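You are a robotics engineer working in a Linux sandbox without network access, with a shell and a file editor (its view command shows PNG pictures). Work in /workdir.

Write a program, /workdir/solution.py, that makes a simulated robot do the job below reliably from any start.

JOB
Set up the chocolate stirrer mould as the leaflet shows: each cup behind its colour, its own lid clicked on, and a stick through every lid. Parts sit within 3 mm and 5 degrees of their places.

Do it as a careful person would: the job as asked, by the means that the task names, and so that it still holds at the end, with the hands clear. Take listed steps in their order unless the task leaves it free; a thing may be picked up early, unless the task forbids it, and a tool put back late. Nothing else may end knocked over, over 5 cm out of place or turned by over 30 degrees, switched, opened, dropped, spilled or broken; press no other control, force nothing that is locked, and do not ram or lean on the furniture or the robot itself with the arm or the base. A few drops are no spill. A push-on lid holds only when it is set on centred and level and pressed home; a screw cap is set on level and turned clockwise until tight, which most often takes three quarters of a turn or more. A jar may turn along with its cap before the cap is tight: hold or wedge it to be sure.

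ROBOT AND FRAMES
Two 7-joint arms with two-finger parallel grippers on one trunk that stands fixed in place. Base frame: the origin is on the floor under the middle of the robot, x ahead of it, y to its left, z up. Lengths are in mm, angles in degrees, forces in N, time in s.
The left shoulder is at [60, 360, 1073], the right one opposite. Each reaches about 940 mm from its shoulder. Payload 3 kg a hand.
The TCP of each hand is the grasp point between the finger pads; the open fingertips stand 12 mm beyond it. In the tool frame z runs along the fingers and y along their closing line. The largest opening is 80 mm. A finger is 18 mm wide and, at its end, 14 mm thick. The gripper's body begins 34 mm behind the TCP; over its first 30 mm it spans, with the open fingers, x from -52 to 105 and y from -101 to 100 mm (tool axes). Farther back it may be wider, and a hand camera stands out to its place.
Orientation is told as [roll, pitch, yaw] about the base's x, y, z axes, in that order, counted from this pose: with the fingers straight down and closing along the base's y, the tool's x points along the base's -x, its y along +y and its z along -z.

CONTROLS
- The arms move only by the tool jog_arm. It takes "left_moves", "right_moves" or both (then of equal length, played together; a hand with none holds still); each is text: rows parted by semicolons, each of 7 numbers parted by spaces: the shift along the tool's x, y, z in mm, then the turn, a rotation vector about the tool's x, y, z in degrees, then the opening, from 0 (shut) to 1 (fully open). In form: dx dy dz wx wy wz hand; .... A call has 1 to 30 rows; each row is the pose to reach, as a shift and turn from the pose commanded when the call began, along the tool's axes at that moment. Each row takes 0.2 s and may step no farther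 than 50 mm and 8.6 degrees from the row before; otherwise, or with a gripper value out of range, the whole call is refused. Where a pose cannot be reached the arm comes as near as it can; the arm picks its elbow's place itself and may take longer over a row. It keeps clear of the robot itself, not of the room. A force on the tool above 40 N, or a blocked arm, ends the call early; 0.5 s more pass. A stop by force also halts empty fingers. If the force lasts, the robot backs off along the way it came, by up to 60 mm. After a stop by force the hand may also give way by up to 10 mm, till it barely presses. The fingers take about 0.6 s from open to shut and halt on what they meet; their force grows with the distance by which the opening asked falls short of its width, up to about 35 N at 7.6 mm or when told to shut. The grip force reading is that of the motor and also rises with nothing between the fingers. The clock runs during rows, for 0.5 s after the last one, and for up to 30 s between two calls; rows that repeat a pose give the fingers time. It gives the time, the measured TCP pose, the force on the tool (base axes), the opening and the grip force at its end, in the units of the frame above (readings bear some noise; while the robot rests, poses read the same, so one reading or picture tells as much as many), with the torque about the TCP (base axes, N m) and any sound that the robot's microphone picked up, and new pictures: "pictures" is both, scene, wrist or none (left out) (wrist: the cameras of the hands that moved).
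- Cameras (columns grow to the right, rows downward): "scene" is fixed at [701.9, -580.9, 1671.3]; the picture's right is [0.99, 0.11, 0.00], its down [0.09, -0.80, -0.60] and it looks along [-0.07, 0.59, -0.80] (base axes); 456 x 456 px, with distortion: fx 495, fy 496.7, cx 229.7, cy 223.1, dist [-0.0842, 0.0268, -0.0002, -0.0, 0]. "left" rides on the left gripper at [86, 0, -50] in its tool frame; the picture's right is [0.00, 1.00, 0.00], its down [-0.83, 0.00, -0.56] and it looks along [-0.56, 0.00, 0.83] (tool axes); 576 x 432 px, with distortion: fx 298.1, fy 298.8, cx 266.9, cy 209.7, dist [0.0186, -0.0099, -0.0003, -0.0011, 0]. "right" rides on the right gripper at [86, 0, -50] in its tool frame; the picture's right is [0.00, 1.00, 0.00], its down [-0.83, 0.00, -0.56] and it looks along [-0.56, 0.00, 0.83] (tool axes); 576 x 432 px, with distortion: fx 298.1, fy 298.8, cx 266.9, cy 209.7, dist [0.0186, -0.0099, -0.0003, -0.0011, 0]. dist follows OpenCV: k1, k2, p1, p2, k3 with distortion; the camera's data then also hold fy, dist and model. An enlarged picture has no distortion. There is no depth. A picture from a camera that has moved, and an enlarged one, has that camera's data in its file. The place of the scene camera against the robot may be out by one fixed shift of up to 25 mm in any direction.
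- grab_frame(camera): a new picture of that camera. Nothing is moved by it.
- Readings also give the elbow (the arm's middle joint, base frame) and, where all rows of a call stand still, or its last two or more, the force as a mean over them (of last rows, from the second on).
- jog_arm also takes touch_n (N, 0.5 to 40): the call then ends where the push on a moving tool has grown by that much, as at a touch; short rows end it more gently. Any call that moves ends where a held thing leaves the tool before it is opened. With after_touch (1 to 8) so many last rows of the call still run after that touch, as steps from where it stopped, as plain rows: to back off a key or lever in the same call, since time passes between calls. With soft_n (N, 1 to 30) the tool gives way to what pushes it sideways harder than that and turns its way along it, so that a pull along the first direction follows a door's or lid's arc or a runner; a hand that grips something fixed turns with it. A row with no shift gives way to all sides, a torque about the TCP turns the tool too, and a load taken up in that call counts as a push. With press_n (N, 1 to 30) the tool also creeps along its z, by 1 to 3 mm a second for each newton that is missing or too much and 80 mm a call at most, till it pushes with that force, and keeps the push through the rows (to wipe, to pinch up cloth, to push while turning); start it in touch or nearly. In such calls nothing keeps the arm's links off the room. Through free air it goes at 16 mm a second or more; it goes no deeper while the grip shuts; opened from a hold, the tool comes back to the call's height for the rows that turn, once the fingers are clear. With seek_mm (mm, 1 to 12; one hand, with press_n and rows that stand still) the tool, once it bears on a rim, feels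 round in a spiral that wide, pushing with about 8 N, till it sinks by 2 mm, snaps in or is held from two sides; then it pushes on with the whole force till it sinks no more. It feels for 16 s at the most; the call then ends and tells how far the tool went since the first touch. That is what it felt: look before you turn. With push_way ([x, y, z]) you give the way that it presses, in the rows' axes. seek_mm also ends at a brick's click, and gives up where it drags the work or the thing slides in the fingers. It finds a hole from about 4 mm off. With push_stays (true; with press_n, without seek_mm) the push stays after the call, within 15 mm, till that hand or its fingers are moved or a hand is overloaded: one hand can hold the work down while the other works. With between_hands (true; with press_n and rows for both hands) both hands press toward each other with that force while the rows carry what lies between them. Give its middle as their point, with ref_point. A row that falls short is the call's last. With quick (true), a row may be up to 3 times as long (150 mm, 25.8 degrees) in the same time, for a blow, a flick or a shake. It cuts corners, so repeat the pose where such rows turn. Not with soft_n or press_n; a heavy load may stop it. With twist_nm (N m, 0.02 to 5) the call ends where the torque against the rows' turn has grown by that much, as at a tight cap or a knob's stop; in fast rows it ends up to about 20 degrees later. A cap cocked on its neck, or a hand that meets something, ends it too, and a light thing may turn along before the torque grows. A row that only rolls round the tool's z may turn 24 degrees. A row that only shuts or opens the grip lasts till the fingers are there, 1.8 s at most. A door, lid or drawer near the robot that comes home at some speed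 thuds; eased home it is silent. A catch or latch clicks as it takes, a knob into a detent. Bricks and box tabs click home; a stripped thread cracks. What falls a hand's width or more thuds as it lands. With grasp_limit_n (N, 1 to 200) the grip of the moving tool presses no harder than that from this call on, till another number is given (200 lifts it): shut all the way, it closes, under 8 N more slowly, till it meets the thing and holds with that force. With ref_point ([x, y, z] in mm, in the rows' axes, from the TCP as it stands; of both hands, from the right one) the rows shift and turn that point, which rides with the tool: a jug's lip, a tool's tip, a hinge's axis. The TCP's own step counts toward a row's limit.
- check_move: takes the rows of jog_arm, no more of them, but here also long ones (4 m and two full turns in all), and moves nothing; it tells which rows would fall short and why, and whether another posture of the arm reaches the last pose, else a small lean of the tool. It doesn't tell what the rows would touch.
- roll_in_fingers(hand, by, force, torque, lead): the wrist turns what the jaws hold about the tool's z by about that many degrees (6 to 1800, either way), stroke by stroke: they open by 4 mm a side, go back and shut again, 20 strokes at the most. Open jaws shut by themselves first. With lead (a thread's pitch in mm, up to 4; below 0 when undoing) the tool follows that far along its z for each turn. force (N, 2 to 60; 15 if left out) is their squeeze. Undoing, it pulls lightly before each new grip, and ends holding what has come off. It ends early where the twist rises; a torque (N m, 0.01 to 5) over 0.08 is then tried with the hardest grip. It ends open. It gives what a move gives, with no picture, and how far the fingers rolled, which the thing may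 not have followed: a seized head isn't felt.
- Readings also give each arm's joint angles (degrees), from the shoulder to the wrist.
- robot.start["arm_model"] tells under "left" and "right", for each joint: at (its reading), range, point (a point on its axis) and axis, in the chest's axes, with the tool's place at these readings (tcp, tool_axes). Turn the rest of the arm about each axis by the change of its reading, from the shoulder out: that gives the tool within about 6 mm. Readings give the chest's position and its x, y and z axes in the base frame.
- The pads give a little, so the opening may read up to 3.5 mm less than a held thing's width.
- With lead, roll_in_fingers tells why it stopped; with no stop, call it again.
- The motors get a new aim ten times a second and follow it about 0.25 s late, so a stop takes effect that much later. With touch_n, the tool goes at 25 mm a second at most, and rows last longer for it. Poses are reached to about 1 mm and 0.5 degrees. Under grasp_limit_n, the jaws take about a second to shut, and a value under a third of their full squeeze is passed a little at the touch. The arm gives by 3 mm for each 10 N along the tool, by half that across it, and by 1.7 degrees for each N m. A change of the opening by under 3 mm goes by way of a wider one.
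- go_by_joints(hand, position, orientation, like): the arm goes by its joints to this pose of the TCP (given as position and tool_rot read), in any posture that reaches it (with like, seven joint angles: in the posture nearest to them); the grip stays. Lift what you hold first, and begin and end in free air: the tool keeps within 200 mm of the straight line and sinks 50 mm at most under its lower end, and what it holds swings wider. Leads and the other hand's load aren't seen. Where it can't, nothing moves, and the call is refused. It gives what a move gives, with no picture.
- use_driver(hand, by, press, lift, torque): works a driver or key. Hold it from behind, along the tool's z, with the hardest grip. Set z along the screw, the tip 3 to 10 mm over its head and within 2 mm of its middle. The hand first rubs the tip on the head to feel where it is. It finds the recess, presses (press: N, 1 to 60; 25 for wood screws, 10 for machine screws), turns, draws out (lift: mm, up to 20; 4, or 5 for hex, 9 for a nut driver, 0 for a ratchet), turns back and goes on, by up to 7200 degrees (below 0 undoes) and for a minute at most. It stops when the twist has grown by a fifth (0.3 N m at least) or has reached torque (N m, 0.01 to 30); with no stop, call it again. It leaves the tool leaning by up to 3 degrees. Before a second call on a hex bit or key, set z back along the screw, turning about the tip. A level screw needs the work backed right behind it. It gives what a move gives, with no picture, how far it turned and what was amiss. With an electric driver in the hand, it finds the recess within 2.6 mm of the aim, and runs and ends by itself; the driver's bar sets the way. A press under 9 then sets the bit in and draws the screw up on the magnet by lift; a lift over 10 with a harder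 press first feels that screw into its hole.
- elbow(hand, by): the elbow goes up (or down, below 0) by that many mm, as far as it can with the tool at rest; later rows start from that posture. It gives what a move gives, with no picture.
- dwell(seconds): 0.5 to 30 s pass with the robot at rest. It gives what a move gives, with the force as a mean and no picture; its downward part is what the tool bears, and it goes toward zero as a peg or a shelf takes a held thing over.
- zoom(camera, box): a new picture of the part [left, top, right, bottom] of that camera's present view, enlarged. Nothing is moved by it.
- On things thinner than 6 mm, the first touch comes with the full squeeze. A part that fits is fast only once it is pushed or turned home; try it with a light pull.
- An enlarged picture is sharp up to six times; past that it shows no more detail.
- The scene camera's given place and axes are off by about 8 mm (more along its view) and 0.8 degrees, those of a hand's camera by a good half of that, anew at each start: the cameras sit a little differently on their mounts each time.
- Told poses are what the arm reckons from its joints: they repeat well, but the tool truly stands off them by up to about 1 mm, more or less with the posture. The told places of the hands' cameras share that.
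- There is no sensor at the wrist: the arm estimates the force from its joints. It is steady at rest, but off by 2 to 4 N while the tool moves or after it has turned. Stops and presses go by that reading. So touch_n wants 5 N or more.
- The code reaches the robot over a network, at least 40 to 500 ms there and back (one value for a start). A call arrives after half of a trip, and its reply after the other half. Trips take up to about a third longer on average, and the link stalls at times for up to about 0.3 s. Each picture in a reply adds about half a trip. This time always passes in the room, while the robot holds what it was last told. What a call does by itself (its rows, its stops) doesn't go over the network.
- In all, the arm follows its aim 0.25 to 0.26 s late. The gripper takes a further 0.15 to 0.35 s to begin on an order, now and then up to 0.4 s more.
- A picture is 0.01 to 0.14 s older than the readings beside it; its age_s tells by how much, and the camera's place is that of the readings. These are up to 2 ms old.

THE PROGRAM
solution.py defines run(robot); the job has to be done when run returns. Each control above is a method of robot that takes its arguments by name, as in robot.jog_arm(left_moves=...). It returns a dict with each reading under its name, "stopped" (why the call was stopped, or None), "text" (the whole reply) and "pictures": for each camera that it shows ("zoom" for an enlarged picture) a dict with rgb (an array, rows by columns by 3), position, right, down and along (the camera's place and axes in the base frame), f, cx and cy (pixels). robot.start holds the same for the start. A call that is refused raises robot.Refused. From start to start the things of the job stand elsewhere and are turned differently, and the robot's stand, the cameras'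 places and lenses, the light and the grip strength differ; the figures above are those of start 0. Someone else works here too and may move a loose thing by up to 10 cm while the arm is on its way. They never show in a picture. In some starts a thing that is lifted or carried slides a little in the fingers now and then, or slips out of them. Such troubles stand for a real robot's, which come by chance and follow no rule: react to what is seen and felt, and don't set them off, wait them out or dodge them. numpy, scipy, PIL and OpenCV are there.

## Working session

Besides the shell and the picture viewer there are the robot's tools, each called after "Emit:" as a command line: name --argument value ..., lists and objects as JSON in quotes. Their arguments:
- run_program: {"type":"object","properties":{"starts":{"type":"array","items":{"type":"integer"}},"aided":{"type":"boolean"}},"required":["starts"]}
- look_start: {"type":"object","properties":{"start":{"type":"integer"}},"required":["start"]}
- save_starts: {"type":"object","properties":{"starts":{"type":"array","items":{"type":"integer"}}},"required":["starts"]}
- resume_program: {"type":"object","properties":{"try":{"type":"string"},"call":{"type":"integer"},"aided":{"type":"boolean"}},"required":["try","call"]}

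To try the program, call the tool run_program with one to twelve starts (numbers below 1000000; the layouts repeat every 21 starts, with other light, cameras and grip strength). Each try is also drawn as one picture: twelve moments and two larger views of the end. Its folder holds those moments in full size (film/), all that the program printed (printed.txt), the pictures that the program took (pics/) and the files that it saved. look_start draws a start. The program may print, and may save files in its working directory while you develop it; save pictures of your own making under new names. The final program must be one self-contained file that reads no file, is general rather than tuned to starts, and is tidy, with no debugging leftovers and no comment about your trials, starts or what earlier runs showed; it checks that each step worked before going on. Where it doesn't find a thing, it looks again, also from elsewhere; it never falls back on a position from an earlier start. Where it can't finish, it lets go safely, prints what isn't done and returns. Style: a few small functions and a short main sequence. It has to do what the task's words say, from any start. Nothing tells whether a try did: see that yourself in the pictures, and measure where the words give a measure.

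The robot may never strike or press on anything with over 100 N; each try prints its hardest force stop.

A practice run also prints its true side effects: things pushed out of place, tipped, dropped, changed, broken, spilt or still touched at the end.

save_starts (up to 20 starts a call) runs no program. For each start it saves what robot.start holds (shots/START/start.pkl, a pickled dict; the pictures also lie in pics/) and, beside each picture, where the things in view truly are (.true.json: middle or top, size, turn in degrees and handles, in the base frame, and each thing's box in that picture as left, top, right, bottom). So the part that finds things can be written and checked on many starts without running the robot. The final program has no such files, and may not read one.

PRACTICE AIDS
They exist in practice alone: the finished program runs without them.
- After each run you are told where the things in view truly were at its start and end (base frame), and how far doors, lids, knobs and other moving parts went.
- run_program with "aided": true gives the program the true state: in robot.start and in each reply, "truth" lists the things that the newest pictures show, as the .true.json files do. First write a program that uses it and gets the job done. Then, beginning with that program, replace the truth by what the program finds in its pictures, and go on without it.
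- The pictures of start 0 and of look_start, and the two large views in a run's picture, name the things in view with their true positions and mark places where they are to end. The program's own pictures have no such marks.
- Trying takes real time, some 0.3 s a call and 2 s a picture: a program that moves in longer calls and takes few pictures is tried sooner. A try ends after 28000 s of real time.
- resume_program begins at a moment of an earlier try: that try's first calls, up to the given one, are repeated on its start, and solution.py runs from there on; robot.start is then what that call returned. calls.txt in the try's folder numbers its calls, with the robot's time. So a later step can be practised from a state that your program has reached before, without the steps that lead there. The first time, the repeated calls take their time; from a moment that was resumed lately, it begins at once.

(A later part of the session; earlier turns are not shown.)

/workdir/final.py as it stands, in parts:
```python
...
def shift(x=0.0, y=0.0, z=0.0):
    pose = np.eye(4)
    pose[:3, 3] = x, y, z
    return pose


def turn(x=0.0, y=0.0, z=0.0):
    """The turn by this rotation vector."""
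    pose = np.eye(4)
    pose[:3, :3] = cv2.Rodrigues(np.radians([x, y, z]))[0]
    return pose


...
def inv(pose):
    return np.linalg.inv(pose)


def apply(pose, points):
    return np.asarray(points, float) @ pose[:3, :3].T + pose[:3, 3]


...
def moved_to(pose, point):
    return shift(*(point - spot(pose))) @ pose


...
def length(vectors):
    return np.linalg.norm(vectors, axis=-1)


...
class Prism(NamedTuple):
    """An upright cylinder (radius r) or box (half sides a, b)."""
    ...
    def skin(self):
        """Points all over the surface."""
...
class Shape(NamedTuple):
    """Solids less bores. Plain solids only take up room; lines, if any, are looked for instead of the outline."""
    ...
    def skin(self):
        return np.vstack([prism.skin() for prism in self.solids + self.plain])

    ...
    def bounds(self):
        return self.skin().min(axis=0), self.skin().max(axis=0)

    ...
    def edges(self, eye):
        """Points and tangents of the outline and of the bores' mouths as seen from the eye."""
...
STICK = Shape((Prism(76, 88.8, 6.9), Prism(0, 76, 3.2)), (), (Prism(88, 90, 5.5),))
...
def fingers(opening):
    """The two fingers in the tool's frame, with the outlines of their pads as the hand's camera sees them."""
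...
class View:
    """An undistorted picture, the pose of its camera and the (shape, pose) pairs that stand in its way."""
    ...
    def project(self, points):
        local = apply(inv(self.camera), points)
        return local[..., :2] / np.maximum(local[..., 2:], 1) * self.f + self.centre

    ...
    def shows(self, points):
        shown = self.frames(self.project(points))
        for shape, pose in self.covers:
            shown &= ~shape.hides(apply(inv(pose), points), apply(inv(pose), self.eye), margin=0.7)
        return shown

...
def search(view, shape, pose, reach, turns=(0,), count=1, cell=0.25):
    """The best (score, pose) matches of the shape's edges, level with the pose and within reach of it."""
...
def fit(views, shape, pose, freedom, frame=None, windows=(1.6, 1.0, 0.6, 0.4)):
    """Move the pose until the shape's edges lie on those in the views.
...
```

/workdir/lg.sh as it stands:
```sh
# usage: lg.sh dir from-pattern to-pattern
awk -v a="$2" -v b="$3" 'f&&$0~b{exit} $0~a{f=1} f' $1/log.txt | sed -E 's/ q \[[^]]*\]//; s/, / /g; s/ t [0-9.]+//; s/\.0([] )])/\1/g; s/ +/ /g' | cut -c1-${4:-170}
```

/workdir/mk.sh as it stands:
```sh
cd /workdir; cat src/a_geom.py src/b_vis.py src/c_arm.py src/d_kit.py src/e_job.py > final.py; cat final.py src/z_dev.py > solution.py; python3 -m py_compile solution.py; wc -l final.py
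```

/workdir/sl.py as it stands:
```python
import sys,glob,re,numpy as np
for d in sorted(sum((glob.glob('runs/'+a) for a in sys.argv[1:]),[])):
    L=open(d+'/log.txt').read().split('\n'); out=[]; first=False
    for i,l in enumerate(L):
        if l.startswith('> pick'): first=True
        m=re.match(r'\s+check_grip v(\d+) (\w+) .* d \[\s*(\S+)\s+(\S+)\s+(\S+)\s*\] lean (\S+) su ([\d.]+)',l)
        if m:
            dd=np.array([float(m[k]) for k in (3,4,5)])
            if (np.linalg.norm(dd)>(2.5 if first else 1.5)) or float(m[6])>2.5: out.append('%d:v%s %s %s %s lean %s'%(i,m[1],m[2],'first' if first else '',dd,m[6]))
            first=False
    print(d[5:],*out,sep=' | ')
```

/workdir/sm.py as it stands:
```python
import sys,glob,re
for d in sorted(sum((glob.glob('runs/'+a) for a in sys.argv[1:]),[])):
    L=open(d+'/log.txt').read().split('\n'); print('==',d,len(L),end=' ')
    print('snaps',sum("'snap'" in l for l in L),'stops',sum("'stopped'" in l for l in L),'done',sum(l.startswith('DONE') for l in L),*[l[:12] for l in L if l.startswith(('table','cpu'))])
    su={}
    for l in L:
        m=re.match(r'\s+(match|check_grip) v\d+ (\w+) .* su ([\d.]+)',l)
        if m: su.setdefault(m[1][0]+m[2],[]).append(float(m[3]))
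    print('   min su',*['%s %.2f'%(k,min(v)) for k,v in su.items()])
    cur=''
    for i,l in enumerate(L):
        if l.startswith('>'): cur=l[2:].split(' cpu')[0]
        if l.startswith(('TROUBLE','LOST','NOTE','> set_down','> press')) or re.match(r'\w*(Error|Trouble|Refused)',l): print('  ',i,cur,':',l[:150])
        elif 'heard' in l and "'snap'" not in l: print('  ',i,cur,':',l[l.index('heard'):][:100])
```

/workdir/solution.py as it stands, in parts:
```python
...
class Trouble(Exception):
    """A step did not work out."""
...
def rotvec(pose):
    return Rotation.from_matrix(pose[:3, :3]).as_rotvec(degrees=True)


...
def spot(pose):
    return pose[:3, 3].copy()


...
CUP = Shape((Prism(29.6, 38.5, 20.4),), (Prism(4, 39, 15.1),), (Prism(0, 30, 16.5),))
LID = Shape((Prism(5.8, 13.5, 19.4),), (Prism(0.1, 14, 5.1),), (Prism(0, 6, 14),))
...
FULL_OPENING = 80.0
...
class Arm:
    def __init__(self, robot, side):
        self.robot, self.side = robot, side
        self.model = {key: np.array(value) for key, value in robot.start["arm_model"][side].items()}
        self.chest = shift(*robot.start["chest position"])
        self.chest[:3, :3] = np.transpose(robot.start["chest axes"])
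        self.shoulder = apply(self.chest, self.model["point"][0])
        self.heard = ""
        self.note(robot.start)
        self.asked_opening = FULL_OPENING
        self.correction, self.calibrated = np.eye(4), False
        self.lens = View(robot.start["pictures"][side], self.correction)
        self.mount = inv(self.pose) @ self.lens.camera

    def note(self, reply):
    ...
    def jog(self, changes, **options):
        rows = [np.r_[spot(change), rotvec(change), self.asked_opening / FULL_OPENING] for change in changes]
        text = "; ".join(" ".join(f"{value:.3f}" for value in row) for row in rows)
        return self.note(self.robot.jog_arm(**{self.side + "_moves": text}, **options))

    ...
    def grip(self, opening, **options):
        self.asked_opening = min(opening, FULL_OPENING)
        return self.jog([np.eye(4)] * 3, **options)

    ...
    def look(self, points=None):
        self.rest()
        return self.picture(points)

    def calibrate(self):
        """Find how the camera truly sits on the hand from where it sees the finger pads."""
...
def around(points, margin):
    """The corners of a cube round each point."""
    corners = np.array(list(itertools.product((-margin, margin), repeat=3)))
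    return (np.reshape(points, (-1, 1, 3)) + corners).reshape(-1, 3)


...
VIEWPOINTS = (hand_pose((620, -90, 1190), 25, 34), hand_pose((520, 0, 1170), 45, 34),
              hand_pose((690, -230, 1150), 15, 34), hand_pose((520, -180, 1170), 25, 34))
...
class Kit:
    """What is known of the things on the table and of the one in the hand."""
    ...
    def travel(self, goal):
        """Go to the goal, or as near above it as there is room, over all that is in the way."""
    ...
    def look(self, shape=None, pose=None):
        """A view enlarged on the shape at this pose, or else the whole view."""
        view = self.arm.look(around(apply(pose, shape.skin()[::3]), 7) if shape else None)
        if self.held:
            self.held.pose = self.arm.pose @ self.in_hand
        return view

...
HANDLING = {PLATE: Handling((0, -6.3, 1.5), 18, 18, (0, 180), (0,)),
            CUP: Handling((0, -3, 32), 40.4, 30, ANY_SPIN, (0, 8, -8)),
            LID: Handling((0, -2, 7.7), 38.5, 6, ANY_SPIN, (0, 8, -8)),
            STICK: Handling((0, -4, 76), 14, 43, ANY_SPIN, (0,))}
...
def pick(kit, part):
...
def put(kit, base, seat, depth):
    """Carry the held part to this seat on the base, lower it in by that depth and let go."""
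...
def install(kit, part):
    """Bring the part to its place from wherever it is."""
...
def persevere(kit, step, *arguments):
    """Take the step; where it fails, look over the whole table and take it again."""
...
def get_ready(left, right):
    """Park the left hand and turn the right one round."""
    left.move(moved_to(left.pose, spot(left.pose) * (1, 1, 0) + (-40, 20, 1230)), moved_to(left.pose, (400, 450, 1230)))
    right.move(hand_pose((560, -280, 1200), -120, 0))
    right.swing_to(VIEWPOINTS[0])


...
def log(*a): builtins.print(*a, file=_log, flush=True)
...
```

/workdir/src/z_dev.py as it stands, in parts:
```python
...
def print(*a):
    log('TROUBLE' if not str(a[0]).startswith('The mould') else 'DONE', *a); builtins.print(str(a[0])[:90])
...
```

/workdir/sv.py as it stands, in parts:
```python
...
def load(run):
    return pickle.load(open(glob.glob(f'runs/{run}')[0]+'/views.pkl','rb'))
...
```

Emit:
run_program --starts '[23,27]' --aided true

```text
start 23: the program ran to its end; ended at 771 s after 530 calls; force stops 0; side effects: none; picture: runs/019_start23/film.png
truly, at the start (base frame, mm): mould stand middle [680.0, -19.0, 878.0], turned -39.0 degrees; four-hole plate middle [617.0, -90.0, 855.0], turned -45.0 degrees; brown mould cup middle [533.0, -106.0, 869.0], turned -37.0 degrees; wooden stirrer stick middle [493.0, 130.0, 901.0], turned -44.0 degrees; cream mould cup middle [441.0, 41.0, 869.0], turned -53.0 degrees; wooden stirrer stick middle [528.0, 96.0, 901.0], turned -44.0 degrees; orange mould cup middle [593.0, -165.0, 869.0], turned 152.0 degrees; wooden stirrer stick middle [463.0, 98.0, 901.0], turned -44.0 degrees; green mould cup middle [437.0, -50.0, 869.0], turned -45.0 degrees; wooden stirrer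 stick middle [498.0, 65.0, 901.0], turned -44.0 degrees; brown mould lid middle [747.0, -227.0, 857.0], turned -50.0 degrees; cream mould lid middle [830.0, -200.0, 857.0], turned -36.0 degrees; orange mould lid middle [632.0, -233.0, 857.0], turned -47.0 degrees; green mould lid middle [685.0, -292.0, 857.0], turned -137.0 degrees; stick block middle [495.0, 97.0, 864.0], turned -44.0 degrees; leaflet middle [805.0, 85.0, 983.0], turned -44.0 degrees
truly, at the end (base frame, mm): mould stand middle [680.0, -19.0, 878.0], turned -39.0 degrees; four-hole plate middle [681.0, -19.0, 895.0], turned -39.0 degrees; brown mould cup middle [626.0, 26.0, 889.0], turned -73.0 degrees; wooden stirrer stick middle [738.0, -64.0, 919.0], turned -70.0 degrees; cream mould cup middle [663.0, -4.0, 889.0], turned -108.0 degrees; wooden stirrer stick middle [663.0, -4.0, 919.0], turned -56.0 degrees; orange mould cup middle [700.0, -34.0, 889.0], turned 124.0 degrees; wooden stirrer stick middle [700.0, -34.0, 919.0], turned -67.0 degrees; green mould cup middle [737.0, -65.0, 889.0], turned -78.0 degrees; wooden stirrer stick middle [626.0, 26.0, 919.0], turned -53.0 degrees; brown mould lid middle [626.0, 26.0, 910.0], turned -73.0 degrees; cream mould lid middle [663.0, -4.0, 910.0], turned -57.0 degrees; orange mould lid middle [700.0, -34.0, 910.0], turned -67.0 degrees; green mould lid middle [737.0, -65.0, 910.0], turned -132.0 degrees; leaflet middle [805.0, 85.0, 983.0], turned -44.0 degrees; stick block middle [495.0, 97.0, 864.0], turned -44.0 degrees
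The mould is set up.

start 27: the program ran to its end; ended at 738 s after 576 calls; force stops 0; side effects: none; picture: runs/019_start27/film.png
truly, at the start (base frame, mm): mould stand middle [681.0, -16.0, 878.0], turned -40.0 degrees; four-hole plate middle [639.0, -99.0, 855.0], turned -44.0 degrees; brown mould cup middle [523.0, -139.0, 869.0], turned -42.0 degrees; wooden stirrer stick middle [512.0, 110.0, 901.0], turned -70.0 degrees; cream mould cup middle [412.0, 40.0, 869.0], turned -45.0 degrees; wooden stirrer stick middle [528.0, 64.0, 901.0], turned -70.0 degrees; orange mould cup middle [576.0, -177.0, 869.0], turned -39.0 degrees; wooden stirrer stick middle [470.0, 95.0, 901.0], turned -70.0 degrees; green mould cup middle [482.0, -91.0, 869.0], turned -53.0 degrees; wooden stirrer stick middle [487.0, 50.0, 901.0], turned -70.0 degrees; brown mould lid middle [763.0, -232.0, 857.0], turned -55.0 degrees; cream mould lid middle [832.0, -142.0, 857.0], turned -13.0 degrees; orange mould lid middle [653.0, -234.0, 857.0], turned 44.0 degrees; green mould lid middle [695.0, -282.0, 857.0], turned -46.0 degrees; leaflet middle [792.0, 94.0, 983.0], turned -45.0 degrees; stick block middle [499.0, 80.0, 864.0], turned -70.0 degrees
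truly, at the end (base frame, mm): mould stand middle [681.0, -16.0, 878.0], turned -40.0 degrees; four-hole plate middle [680.0, -16.0, 895.0], turned -40.0 degrees; brown mould cup middle [625.0, 31.0, 889.0], turned -81.0 degrees; wooden stirrer stick middle [736.0, -63.0, 919.0], turned -95.0 degrees; cream mould cup middle [662.0, 0.0, 889.0], turned -102.0 degrees; wooden stirrer stick middle [662.0, 0.0, 919.0], turned -84.0 degrees; orange mould cup middle [699.0, -31.0, 889.0], turned -65.0 degrees; wooden stirrer stick middle [699.0, -31.0, 919.0], turned -89.0 degrees; green mould cup middle [735.0, -63.0, 889.0], turned -43.0 degrees; wooden stirrer stick middle [624.0, 31.0, 919.0], turned -78.0 degrees; brown mould lid middle [625.0, 31.0, 910.0], turned -77.0 degrees; cream mould lid middle [662.0, 0.0, 910.0], turned -35.0 degrees; orange mould lid middle [699.0, -31.0, 910.0], turned 24.0 degrees; green mould lid middle [735.0, -63.0, 910.0], turned -41.0 degrees; leaflet middle [792.0, 94.0, 983.0], turned -45.0 degrees; stick block middle [499.0, 79.0, 864.0], turned -71.0 degrees
The mould is set up.
```

```bash
cd /workdir && python3 sl.py '019*' | sed -E 's/\| [0-9]+:v[0-9]+ STICK first[^|]*//g'; python3 sm.py '019*' | grep -v press_home; sh lg.sh runs/019_start23 "> pick cream cup" "> let_go" 130
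```

```text
019_start23 | 639:v118 STICK  [-3.  -2.3  0.8] lean 3.0
019_start27 | 529:v95 LID  [ 0.2 -0.4 -2.6] lean 2.5 | 662:v117 STICK  [-2.7 -2.   0.5] lean 2.7 
== runs/019_start23 697 snaps 4 stops 1 done 1 table 849.4 cpu 88.92484
   min su mPLATE 0.88 mBLOCK 0.95 mCUP 0.31 mLID 0.85 mSTICK 0.68 mSTAND 0.90 cPLATE 0.90 cCUP 0.92 cLID 0.95 cSTICK 0.92
== runs/019_start27 743 snaps 4 stops 2 done 1 table 849.6 cpu 102.8574
   min su mPLATE 0.85 mBLOCK 0.89 mCUP 0.22 mLID 0.85 mSTICK 0.65 mSTAND 0.85 cPLATE 0.84 cCUP 0.76 cLID 0.90 cSTICK 0.93
> pick cream cup cpu 38
PLAN cream cup heading 45 tilt 20 roll 0 regrip False gaps [12. 12. 12.]
 #139 jog [655.7 -28.8 1017] [-0.6 19.6 170.8] F [-1 0.7 0.3] op 47.9 
 #140 go_ [656.3 -28.7 1016.8] [-0.5 19.8 170.9] F [-0.6 -0.3 -0.2] op 47.9 
 #141 jog [410.3 7.6 949] [-0.2 20.1 -135.3] F [0.8 -0.2 0.7] op 50.9 
 colour cream 0.03 brown 0.54
 match v47 CUP [441.3 40. 849.8] d [-0.2 1.8 -0.5] lean 0.1 su 0.99/0.98 n2
 #144 jog [441.9 40.5 910.7] [0.1 19.7 -134.7] F [-0.8 0.3 0.9] op 50.9 
 colour cream 0.02 brown 0.50
 match v48 CUP [441.7 40.2 850.1] d [ 0.4 0.2 -0.2] lean 0.3 su 0.96/0.96 n2
 #147 jog [442.2 41.4 896.6] [0.1 20.4 -134.8] F [1.8 -0.2 0.3] op 50.9 {'touch_n': 10} 
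 #148 jog [442.1 41.2 897] [0.1 19.7 -135.3] F [2.1 0 -0.9] op 50.9 
 #150 jog [442.1 41.2 897] [0.1 19.7 -135.3] F [1.9 0.1 -0.8] op 39.9 {'grasp_limit_n': 12} 
 TRUTH cream cup [(441 41 870 0 0)]
 #151 jog [442 40.7 906.5] [0.1 19.7 -135.3] F [1.5 -0.3 -0.7] op 39.9 
 TRUTH cream cup [(441 40 879 0 0)]
 TRUTH cream cup [(441 41 879 0 0)]
 check_grip v49 CUP [441.6 39.8 859.6] d [ 0.2 -0.3 -0.1] lean 0.1 su 0.98/0.98 n1
> put plate cpu 42
 #154 jog [619.2 3.1 967.8] [0 19.4 170.7] F [0.1 0.6 -1.4] op 39.9 
 TRUTH cream cup [(618 4 940 0 0)]
 match v50 PLATE [681.2 -19.6 889.6] d [-0. 0.1 -0.6] lean 0 su 0.90/0.90 n2
 check_grip v51 CUP [618.9 3.4 920.7] d [ 0.8 0.7 -0.1] lean 0.2 su 0.94/0.94 n1
 #158 jog [662.7 -4.7 956.3] [0 19.8 170.3] F [1 -0.3 1] op 39.9 
 TRUTH cream cup [(662 -4 929 0 0)]
 check_grip v52 CUP [662.2 -4.3 909.3] d [-0.3 0.1 -0.1] lean 0.2 su 0.95/0.95 n1
 #161 jog [663.5 -4.3 949.1] [0 19.8 170.8] F [1 0.5 0] op 39.9 
 TRUTH cream cup [(662 -4 921 0 0)]
 TRUTH cream cup [(663 -4 921 0 0)]
 #163 jog [663.6 -4.7 949.1] [0.1 19.3 170.4] F [0.5 0.7 0.3] op 39.9 
 TRUTH cream cup [(662 -4 922 0 0)]
 TRUTH cream cup [(662 -4 921 0 0)]
 #165 jog [663.5 -4.8 917.8] [0.1 19.6 170.7] F [-0.4 -0.1 -2.1] op 39.9 {'touch_n': 10} 
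 TRUTH cream cup [(662 -4 890 0 0)]
```

```bash
cd /workdir && sh mk.sh; cat >> solution.py <<'E'

_rng = np.random.default_rng()
_armed = [False]
def _jog(self, changes, **options):
    rows = [np.r_[spot(change), rotvec(change), self.asked_opening / FULL_OPENING] for change in changes]
    drop = _armed[0] and len(rows) > 4
    if drop:
        k = _rng.integers(1, len(rows) - 2); rows = rows[:k + 5]
        for r in rows[k:]: r[6] = (self.opening + 12) / 80
    text = "; ".join(" ".join(f"{value:.3f}" for value in row) for row in rows)
    r = self.note(self.robot.jog_arm(**{self.side + "_moves": text}, **options))
    if drop: _armed[0] = False; raise Trouble('dropped')
    return r
Arm.jog = _jog
def _run(robot):
    kit = Kit(Arm(robot, "right"))
    get_ready(Arm(robot, "left"), kit.arm)
    persevere(kit, Kit.read_labels)
    install(kit, kit.plate)
    for part in kit.sticks + kit.lids + kit.cups:
        try:
            pick(kit, part); _armed[0] = True
            put(kit, part.base, part.seat, HANDLING[part.shape].depth) if part.shape is CUP else put(kit, kit.plate, (part.base.seat @ part.seat if part.shape is LID else part.base.base.seat @ part.base.seat @ part.seat), HANDLING[part.shape].depth)
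        except Trouble as e:
            log('DROP', part.name, e)
        _armed[0] = False; kit.held = None; part.pose = None
        robot.dwell(seconds=2)
    kit.travel(VIEWPOINTS[0]); kit.look(); r = robot.grab_frame(camera='right')
    cv2.imwrite('end.png', r['pictures']['right']['rgb'][..., ::-1])
    for t in r['truth']: log('END', t['name'], t['centre'], t['tilt'])
E
```

```text
1042 final.py
```

Emit:
run_program --starts '[1,4,9]' --aided true

```text
start 1: the program ran to its end; ended at 375 s after 268 calls; force stops 1, the hardest at 40 N; side effects: none; picture: runs/020_start1/film.png
truly, at the start (base frame, mm): mould stand middle [725.0, -6.0, 878.0], turned -45.0 degrees; four-hole plate middle [653.0, -54.0, 855.0], turned -45.0 degrees; brown mould cup middle [557.0, -94.0, 869.0], turned 75.0 degrees; wooden stirrer stick middle [581.0, 156.0, 901.0], turned -40.0 degrees; cream mould cup middle [488.0, 84.0, 869.0], turned -32.0 degrees; wooden stirrer stick middle [618.0, 125.0, 901.0], turned -40.0 degrees; orange mould cup middle [616.0, -148.0, 869.0], turned -165.0 degrees; wooden stirrer stick middle [552.0, 123.0, 901.0], turned -40.0 degrees; green mould cup middle [471.0, 8.0, 869.0], turned -41.0 degrees; wooden stirrer stick middle [589.0, 92.0, 901.0], turned -40.0 degrees; brown mould lid middle [790.0, -178.0, 857.0], turned -22.0 degrees; cream mould lid middle [867.0, -156.0, 857.0], turned -51.0 degrees; orange mould lid middle [681.0, -184.0, 857.0], turned -11.0 degrees; green mould lid middle [760.0, -250.0, 857.0], turned 97.0 degrees; stick block middle [585.0, 124.0, 864.0], turned -40.0 degrees; leaflet middle [812.0, 140.0, 983.0], turned -44.0 degrees
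truly, at the end (base frame, mm): mould stand middle [725.0, -6.0, 878.0], turned -45.0 degrees; four-hole plate middle [725.0, -5.0, 895.0], turned -45.0 degrees; brown mould cup middle [657.0, -38.0, 871.0], turned 127.0 degrees; wooden stirrer stick middle [748.0, -107.0, 855.0], turned 52.0 degrees; cream mould cup middle [578.0, 38.0, 869.0], turned -39.0 degrees; wooden stirrer stick middle [660.0, -60.0, 855.0], turned -28.0 degrees; orange mould cup middle [675.0, -76.0, 869.0], turned -162.0 degrees; wooden stirrer stick middle [537.0, -13.0, 855.0], turned -168.0 degrees; green mould cup middle [587.0, -12.0, 869.0], turned -13.0 degrees; wooden stirrer stick middle [693.0, -36.0, 855.0], turned 15.0 degrees; brown mould lid middle [790.0, -178.0, 857.0], turned -22.0 degrees; cream mould lid middle [825.0, -125.0, 857.0], turned -44.0 degrees; orange mould lid middle [689.0, -128.0, 857.0], turned -7.0 degrees; green mould lid middle [758.0, -228.0, 857.0], turned 99.0 degrees; leaflet middle [812.0, 140.0, 983.0], turned -44.0 degrees; stick block middle [586.0, 123.0, 864.0], turned -39.0 degrees

start 4: the program ran to its end; ended at 409 s after 259 calls; force stops 0; side effects: none; picture: runs/020_start4/film.png
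truly, at the start (base frame, mm): mould stand middle [707.0, 12.0, 878.0], turned -48.0 degrees; four-hole plate middle [653.0, -54.0, 855.0], turned -45.0 degrees; brown mould cup middle [560.0, -83.0, 869.0], turned -62.0 degrees; wooden stirrer stick middle [561.0, 159.0, 901.0], turned -51.0 degrees; cream mould cup middle [490.0, 71.0, 869.0], turned -19.0 degrees; wooden stirrer stick middle [591.0, 122.0, 901.0], turned -51.0 degrees; orange mould cup middle [599.0, -143.0, 869.0], turned -53.0 degrees; wooden stirrer stick middle [527.0, 132.0, 901.0], turned -51.0 degrees; green mould cup middle [511.0, -6.0, 869.0], turned -38.0 degrees; wooden stirrer stick middle [557.0, 94.0, 901.0], turned -51.0 degrees; brown mould lid middle [793.0, -214.0, 857.0], turned -47.0 degrees; cream mould lid middle [835.0, -131.0, 857.0], turned -33.0 degrees; orange mould lid middle [670.0, -155.0, 857.0], turned -43.0 degrees; green mould lid middle [698.0, -219.0, 857.0], turned -16.0 degrees; stick block middle [559.0, 127.0, 864.0], turned -51.0 degrees; leaflet middle [833.0, 115.0, 983.0], turned -46.0 degrees
truly, at the end (base frame, mm): mould stand middle [707.0, 12.0, 878.0], turned -48.0 degrees; four-hole plate middle [707.0, 12.0, 895.0], turned -48.0 degrees; brown mould cup middle [560.0, -84.0, 869.0], turned -62.0 degrees; wooden stirrer stick middle [541.0, 12.0, 855.0], turned -31.0 degrees; cream mould cup middle [645.0, -4.0, 869.0], turned 34.0 degrees; wooden stirrer stick middle [565.0, -35.0, 855.0], turned 38.0 degrees; orange mould cup middle [596.0, -145.0, 869.0], turned -53.0 degrees; wooden stirrer stick middle [570.0, 107.0, 881.0], turned -123.0 degrees; green mould cup middle [592.0, -20.0, 868.0], turned -119.0 degrees; wooden stirrer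 stick middle [555.0, 95.0, 901.0], turned -52.0 degrees; brown mould lid middle [735.0, -128.0, 857.0], turned -45.0 degrees; cream mould lid middle [673.0, -40.0, 857.0], turned -99.0 degrees; orange mould lid middle [614.0, 44.0, 857.0], turned -27.0 degrees; green mould lid middle [700.0, -149.0, 857.0], turned -15.0 degrees; leaflet middle [833.0, 115.0, 983.0], turned -46.0 degrees; stick block middle [559.0, 126.0, 864.0], turned -51.0 degrees

start 9: the program ran to its end; ended at 71 s after 39 calls; force stops 0; side effects: none; picture: runs/020_start9/film.png
truly, at the start (base frame, mm): mould stand middle [733.0, -68.0, 878.0], turned -55.0 degrees; four-hole plate middle [653.0, -125.0, 855.0], turned -45.0 degrees; brown mould cup middle [562.0, -169.0, 869.0], turned -35.0 degrees; wooden stirrer stick middle [522.0, 36.0, 901.0], turned -37.0 degrees; cream mould cup middle [435.0, -36.0, 869.0], turned -64.0 degrees; wooden stirrer stick middle [561.0, 7.0, 901.0], turned -37.0 degrees; orange mould cup middle [607.0, -215.0, 869.0], turned -43.0 degrees; wooden stirrer stick middle [496.0, 1.0, 901.0], turned -37.0 degrees; green mould cup middle [492.0, -83.0, 869.0], turned -59.0 degrees; wooden stirrer stick middle [534.0, -28.0, 901.0], turned -37.0 degrees; brown mould lid middle [814.0, -258.0, 857.0], turned 145.0 degrees; cream mould lid middle [890.0, -220.0, 857.0], turned -37.0 degrees; orange mould lid middle [652.0, -257.0, 857.0], turned -46.0 degrees; green mould lid middle [723.0, -284.0, 857.0], turned -154.0 degrees; stick block middle [528.0, 4.0, 864.0], turned -37.0 degrees; leaflet middle [836.0, 58.0, 983.0], turned -45.0 degrees
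truly, at the end (base frame, mm): mould stand middle [733.0, -68.0, 878.0], turned -55.0 degrees; four-hole plate middle [697.0, -169.0, 855.0], turned -45.0 degrees; brown mould cup middle [562.0, -169.0, 869.0], turned -35.0 degrees; wooden stirrer stick middle [522.0, 36.0, 901.0], turned -37.0 degrees; cream mould cup middle [435.0, -36.0, 869.0], turned -64.0 degrees; wooden stirrer stick middle [561.0, 7.0, 901.0], turned -37.0 degrees; orange mould cup middle [607.0, -215.0, 869.0], turned -43.0 degrees; wooden stirrer stick middle [496.0, 1.0, 901.0], turned -37.0 degrees; green mould cup middle [492.0, -83.0, 869.0], turned -59.0 degrees; wooden stirrer stick middle [534.0, -28.0, 901.0], turned -37.0 degrees; brown mould lid middle [814.0, -258.0, 857.0], turned 145.0 degrees; cream mould lid middle [890.0, -220.0, 857.0], turned -37.0 degrees; orange mould lid middle [652.0, -257.0, 857.0], turned -46.0 degrees; green mould lid middle [723.0, -284.0, 857.0], turned -154.0 degrees; stick block middle [528.0, 4.0, 864.0], turned -37.0 degrees; leaflet middle [836.0, 58.0, 983.0], turned -45.0 degrees
", line 706, in locate
    raise Trouble(f"the {thing.name} is not where it was expected")
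<run_path>.Trouble: the plate is not where it was expected
```

```bash
cd /workdir && for s in 1 4; do grep -E "^(DROP|END)" runs/020_start$s/log.txt | grep -v dropped | sed 's/mould //; s/wooden stirrer //; s/\.0//g' | cut -c1-110 | tr '\n' ';'; echo; done; python3 -c "
import cv2,numpy as np
cv2.imwrite('pics/m1.png',np.hstack([cv2.imread(f'runs/020_start{s}/end.png') for s in (1,4)]))"
```

```text
DROP brown lid the fingers met something on the way to the brown lid;END stand [725, -6, 878] 0;END four-hole plate [725, -5, 895] 0;END brown cup [657, -38, 871] 68;END stick [748, -107, 855] 87;END cream cup [578, 38, 869] 0;END stick [660, -60, 855] 87;END orange cup [675, -76, 869] 0;END stick [537, -13, 855] 87;END green cup [587, -12, 869] 81;END stick [693, -36, 855] 87;END brown lid [790, -178, 857] 0;END cream lid [825, -125, 857] 0;END orange lid [689, -128, 857] 0;END green lid [758, -228, 857] 0;END leaflet [812, 140, 983] 0;END stick block [586, 123, 864] 0;
END stand [707, 12, 878] 0;END four-hole plate [707, 12, 895] 0;END brown cup [560, -84, 869] 0;END stick [541, 12, 855] 87;END cream cup [645, -4, 869] 0;END stick [565, -35, 855] 87;END orange cup [596, -145, 869] 0;END stick [570, 107, 881] 90;END green cup [592, -20, 868] 81;END stick [555, 95, 901] 3;END brown lid [735, -128, 857] 0;END cream lid [673, -40, 857] 180;END orange lid [614, 44, 857] 0;END green lid [700, -149, 857] 0;END leaflet [833, 115, 983] 0;END stick block [559, 126, 864] 0;
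```

View /workdir/pics/m1.png

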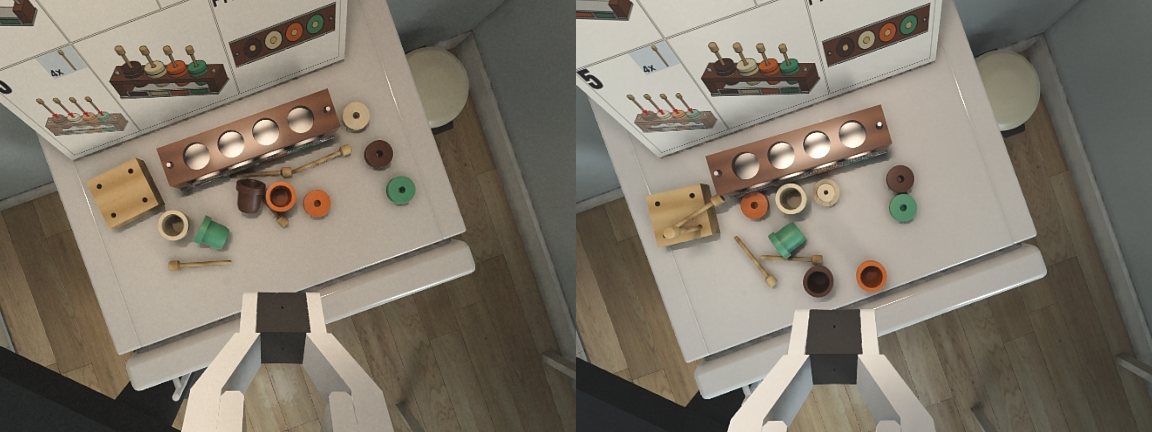

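```bash
cd /workdir && cat sv.py; cat > g2.py <<'E'
from off import *
CUP2 = Shape((Prism(29.6, 38.5, 20.4), Prism(1, 29.6, 16.5)), (Prism(4, 39, 15.1),), (Prism(0, 30, 15.7),))
LID2 = Shape((Prism(5.8, 13.5, 19.4), Prism(0, 5.8, 14)), (Prism(0.0, 14, 5.1),))
res={}
for d in ['018_start21','018_start24','018_start26','018_start30','019_start23']:
    V=pickle.load(open('runs/'+d+'/views.pkl','rb'))
    for v in V:
        for n,g,p,su in v['fits'][:1]:
            if n not in('CUP','LID') or su<0.6: continue
            pic={**v['pic'],'rgb':cv2.imdecode(v['pic']['rgb'],1)}
            view=View(pic,v['correction'],[(fingers(v['opening']),v['tool'])]+[(globals()[k],q) for k,q in v['covers']])
            a=fit([view],globals()[n],p,(3,3,.5,1,1,0)); b=fit([view],globals()[n+'2'],p,(3,3,.5,1,1,0))
            res.setdefault((n,view.eye[2]>1150),[]).append((a[1],b[1],length(spot(a[0])-spot(b[0]))))
np.set_printoptions(precision=2)
for k,r in res.items(): r=np.array(r); print(k,len(r),'min',r.min(0),'mean',r.mean(0),'max',r.max(0))
E
python3 g2.py
```

```text
import sys,pickle,glob
from PIL import Image, ImageDraw
exec(open('src/a_geom.py').read()+open('src/b_vis.py').read())
def load(run):
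    return pickle.load(open(glob.glob(f'runs/{run}')[0]+'/views.pkl','rb'))
def view(e):
    pic={**e['pic'],'rgb':cv2.imdecode(e['pic']['rgb'],1)}
    v=View(pic,e['correction'],[(fingers(e['opening']),e['tool'])] if e['tool'] is not None else []); v.raw=pic['rgb']; v.covers+=[(globals()[n],p) for n,p in e.get('covers',[])]; return v
if __name__=='__main__':
    V=load(sys.argv[1]); n=int(sys.argv[2]); ims=[]
    for k in map(int,sys.argv[3:]):
        v=view(V[k]); im=v.raw.copy()
        for nm,p0,p,su in V[k]['fits']:
            if nm=='PADS': continue
            P=apply(p,globals()[nm].edges(apply(inv(p),v.eye))[0])
            for u in v.project(P[v.shows(P)]): cv2.circle(im,(int(u[0]*16),int(u[1]*16)),10,(0,0,255) if su>.5 else (255,0,255),-1,cv2.LINE_AA,4)
        i=Image.fromarray(im); ImageDraw.Draw(i).text((3,3),str(k),fill=(255,255,0)); ims.append(i)
    im=Image.new('RGB',(576*n,436*((len(ims)+n-1)//n)))
    for k,i in enumerate(ims): im.paste(i,((k%n)*576,(k//n)*436))
    if n>3: im=im.resize((im.width*3//n,im.height*3//n),Image.LANCZOS)
    im.save('pics/m1.png')
('CUP', np.True_) 20 min [0.82 0.66 0.  ] mean [0.92 0.84 0.55] max [1.   1.   1.73]
('LID', np.True_) 40 min [0.88 0.81 0.  ] mean [0.96 0.91 0.02] max [1.   0.97 0.07]
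('CUP', np.False_) 140 min [0.84 0.7  0.  ] mean [0.97 0.9  0.04] max [1.   1.   0.27]
('LID', np.False_) 170 min [0.84 0.78 0.  ] mean [0.97 0.93 0.05] max [1.   1.   0.66]
```

```bash
cd /workdir && sh mk.sh; cat >> solution.py <<'E'

def _run(robot):
    r = robot.grab_frame(camera='right')
    robot.start = {**robot.dwell(seconds=0.5), **robot.start, 'pictures': r['pictures']}
    log(list(robot.start))
    kit = Kit(Arm(robot, "right")); kit.arm.grip(80); kit.arm.calibrate()
    T = [t for t in r['truth'] if t['tilt'] > 5 or 'lid' in t['name']]; index = []
    for vp in VIEWPOINTS:
        kit.travel(vp); index.append([kit.look().id] + [kit.arm.look(around(np.array(t['centre']), 55 if 'stick' in t['name'] else 35)).id for t in T])
    pickle.dump((r['truth'], T, index), open('index.pkl', 'wb'))
E
tail -2 runs/020_start1/calls.txt; tail -2 runs/020_start4/calls.txt
```

```text
1042 final.py
267 374.7 s zoom
268 374.8 s grab_frame
258 408.7 s zoom
259 409.0 s grab_frame
```

Emit:
resume_program --try "020_start1" --call 266 --aided true

```text
start 1: the program ran to its end; ended at 399 s after 59 calls; force stops 1, the hardest at 40 N; side effects: none; picture: runs/021_start1/film.png
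truly, at the start (base frame, mm): mould stand middle [725.0, -6.0, 878.0], turned -45.0 degrees; four-hole plate middle [653.0, -54.0, 855.0], turned -45.0 degrees; brown mould cup middle [557.0, -94.0, 869.0], turned 75.0 degrees; wooden stirrer stick middle [581.0, 156.0, 901.0], turned -40.0 degrees; cream mould cup middle [488.0, 84.0, 869.0], turned -32.0 degrees; wooden stirrer stick middle [618.0, 125.0, 901.0], turned -40.0 degrees; orange mould cup middle [616.0, -148.0, 869.0], turned -165.0 degrees; wooden stirrer stick middle [552.0, 123.0, 901.0], turned -40.0 degrees; green mould cup middle [471.0, 8.0, 869.0], turned -41.0 degrees; wooden stirrer stick middle [589.0, 92.0, 901.0], turned -40.0 degrees; brown mould lid middle [790.0, -178.0, 857.0], turned -22.0 degrees; cream mould lid middle [867.0, -156.0, 857.0], turned -51.0 degrees; orange mould lid middle [681.0, -184.0, 857.0], turned -11.0 degrees; green mould lid middle [760.0, -250.0, 857.0], turned 97.0 degrees; stick block middle [585.0, 124.0, 864.0], turned -40.0 degrees; leaflet middle [812.0, 140.0, 983.0], turned -44.0 degrees
truly, at the end (base frame, mm): mould stand middle [725.0, -6.0, 878.0], turned -45.0 degrees; four-hole plate middle [725.0, -5.0, 895.0], turned -45.0 degrees; brown mould cup middle [657.0, -38.0, 871.0], turned 127.0 degrees; wooden stirrer stick middle [748.0, -107.0, 855.0], turned 52.0 degrees; cream mould cup middle [578.0, 38.0, 869.0], turned -39.0 degrees; wooden stirrer stick middle [660.0, -60.0, 855.0], turned -28.0 degrees; orange mould cup middle [675.0, -76.0, 869.0], turned -162.0 degrees; wooden stirrer stick middle [537.0, -13.0, 855.0], turned -168.0 degrees; green mould cup middle [587.0, -12.0, 869.0], turned -13.0 degrees; wooden stirrer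 stick middle [693.0, -36.0, 855.0], turned 15.0 degrees; brown mould lid middle [790.0, -178.0, 857.0], turned -22.0 degrees; cream mould lid middle [825.0, -125.0, 857.0], turned -44.0 degrees; orange mould lid middle [689.0, -128.0, 857.0], turned -7.0 degrees; green mould lid middle [758.0, -228.0, 857.0], turned 99.0 degrees; stick block middle [586.0, 123.0, 864.0], turned -39.0 degrees
```

Emit:
resume_program --try "020_start4" --call 257 --aided true

```text
start 4: the program ran to its end; ended at 443 s after 51 calls; force stops 0; side effects: none; picture: runs/022_start4/film.png
truly, at the start (base frame, mm): mould stand middle [707.0, 12.0, 878.0], turned -48.0 degrees; four-hole plate middle [653.0, -54.0, 855.0], turned -45.0 degrees; brown mould cup middle [560.0, -83.0, 869.0], turned -62.0 degrees; wooden stirrer stick middle [561.0, 159.0, 901.0], turned -51.0 degrees; cream mould cup middle [490.0, 71.0, 869.0], turned -19.0 degrees; wooden stirrer stick middle [591.0, 122.0, 901.0], turned -51.0 degrees; orange mould cup middle [599.0, -143.0, 869.0], turned -53.0 degrees; wooden stirrer stick middle [527.0, 132.0, 901.0], turned -51.0 degrees; green mould cup middle [511.0, -6.0, 869.0], turned -38.0 degrees; wooden stirrer stick middle [557.0, 94.0, 901.0], turned -51.0 degrees; brown mould lid middle [793.0, -214.0, 857.0], turned -47.0 degrees; cream mould lid middle [835.0, -131.0, 857.0], turned -33.0 degrees; orange mould lid middle [670.0, -155.0, 857.0], turned -43.0 degrees; green mould lid middle [698.0, -219.0, 857.0], turned -16.0 degrees; stick block middle [559.0, 127.0, 864.0], turned -51.0 degrees; leaflet middle [833.0, 115.0, 983.0], turned -46.0 degrees
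truly, at the end (base frame, mm): mould stand middle [707.0, 12.0, 878.0], turned -48.0 degrees; four-hole plate middle [707.0, 12.0, 895.0], turned -48.0 degrees; brown mould cup middle [560.0, -84.0, 869.0], turned -62.0 degrees; wooden stirrer stick middle [541.0, 12.0, 855.0], turned -31.0 degrees; cream mould cup middle [645.0, -4.0, 869.0], turned 34.0 degrees; wooden stirrer stick middle [565.0, -35.0, 855.0], turned 38.0 degrees; orange mould cup middle [596.0, -145.0, 869.0], turned -53.0 degrees; wooden stirrer stick middle [570.0, 107.0, 881.0], turned -123.0 degrees; green mould cup middle [592.0, -20.0, 868.0], turned -119.0 degrees; wooden stirrer stick middle [555.0, 95.0, 901.0], turned -52.0 degrees; brown mould lid middle [735.0, -128.0, 857.0], turned -45.0 degrees; cream mould lid middle [673.0, -40.0, 857.0], turned -99.0 degrees; orange mould lid middle [614.0, 44.0, 857.0], turned -27.0 degrees; green mould lid middle [700.0, -149.0, 857.0], turned -15.0 degrees; stick block middle [559.0, 126.0, 864.0], turned -51.0 degrees
```

```bash
cd /workdir && grep -B3 "force on the tool\|above 40\|force" runs/020_start1/log.txt | sed -E 's/ q \[[^]]*\]//' | cut -c1-220 | head -8; python3 -c "
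import pickle
a,T,I=pickle.load(open('runs/021_start1/index.pkl','rb')); print(T[0]); print(I)"
```

```text
   #191 jog t 266.3 [792.8, -177.2, 885.6] [0.1, 19.9, -159.0] F [-1.8, -0.6, 0.1] op 48.8  
     colour brown 0.16 cream 0.58
    match v55 LID [ 790.8 -178.7  848.7] d [-0.1 -0.3 -0.2] lean 0.5 su 0.98/0.97 n2
   #194 jog t 269.1 [792.4, -177.0, 875.2] [0.1, 19.9, -159.0] F [0.3, -1.2, 0.9] op 48.8 {'touch_n': 10} {'stopped': 'stopped in row 5 (right hand): the force on the tool passed its limit at 40 N (the reading', 'stops s
{'name': 'brown mould cup', 'centre': [657.0, -38.0, 871.0], 'size': [41.0, 41.0, 39.0], 'yaw': 127.0, 'tilt': 68, 'foot_top_z': [837.0, 905.0]}
[[4, 5, 6, 7, 8, 9, 10, 11, 12, 13, 14], [15, 16, 17, 18, 19, 20, 21, 22, 23, 24, 25], [26, 27, 28, 29, 30, 31, 32, 33, 34, 35, 36], [37, 38, 39, 40, 41, 42, 43, 44, 45, 46, 47]]
```

```bash
cd /workdir && cat > f0.py <<'E'
from sv import *
import time
np.set_printoptions(precision=1,suppress=True,linewidth=220)
CUP2 = Shape((Prism(29.6, 38.5, 20.4), Prism(1, 29.6, 16.5)), (Prism(4, 39, 15.1),))
LID2 = Shape((Prism(5.8, 13.5, 19.4), Prism(0, 5.8, 14)), (Prism(0.0, 14, 5.1),))
def resting(shape,l):
    p=turn(x=l)@shift(z=-shape.bounds()[1][2]/2); return shift(z=-apply(p,shape.skin())[:,2].min())@p
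ims=[]
def draw(v,shape,p):
    im=v.raw.copy(); P=apply(p,shape.edges(apply(inv(p),v.eye))[0])
    for u in v.project(P[v.shows(P)]): cv2.circle(im,(int(u[0]*16),int(u[1]*16)),10,(0,0,255),-1,cv2.LINE_AA,4)
    ims.append(im[56:376,128:448])
if __name__=='__main__':
  for run in ('021*','022*'):
    V=load(run); _,T,I=pickle.load(open(glob.glob('runs/'+run)[0]+'/index.pkl','rb'))
    for k,t in enumerate(T):
        if t['tilt']<20: continue
        shape=CUP2 if 'cup' in t['name'] else LID2 if 'lid' in t['name'] else STICK
        v=view(V[I[0][k+1]]); g=moved_to(turn(x=t['tilt']),np.array(t['centre']))@shift(z=-shape.bounds()[1][2]/2)
        t0=time.time(); sc,p=search(v,shape,g,8,range(0,360,3))[0]
        p,su=fit([v],shape,p,(3,3,.5,1,1,3)); print(t['name'],t['tilt'],'%.2f %.2f %.1fs'%(sc,su,time.time()-t0)); draw(v,shape,p)
  ims+= [ims[0]*0]*(-len(ims)%4)
  Image.fromarray(np.vstack([np.hstack(ims[i:i+4]) for i in range(0,len(ims),4)])).save('pics/m1.png')
E
python3 f0.py
```

```text
brown mould cup 68 0.21 0.25 2.0s
wooden stirrer stick 87 0.33 0.72 4.4s
wooden stirrer stick 87 0.26 0.35 3.9s
wooden stirrer stick 87 0.19 0.18 3.9s
green mould cup 81 0.38 0.32 1.8s
wooden stirrer stick 87 0.32 0.56 4.0s
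wooden stirrer stick 87 0.25 0.27 3.9s
wooden stirrer stick 87 0.19 0.21 4.1s
wooden stirrer stick 90 0.25 0.30 4.2s
green mould cup 81 0.29 0.32 1.8s
cream mould lid 180 0.54 0.47 0.8s
```

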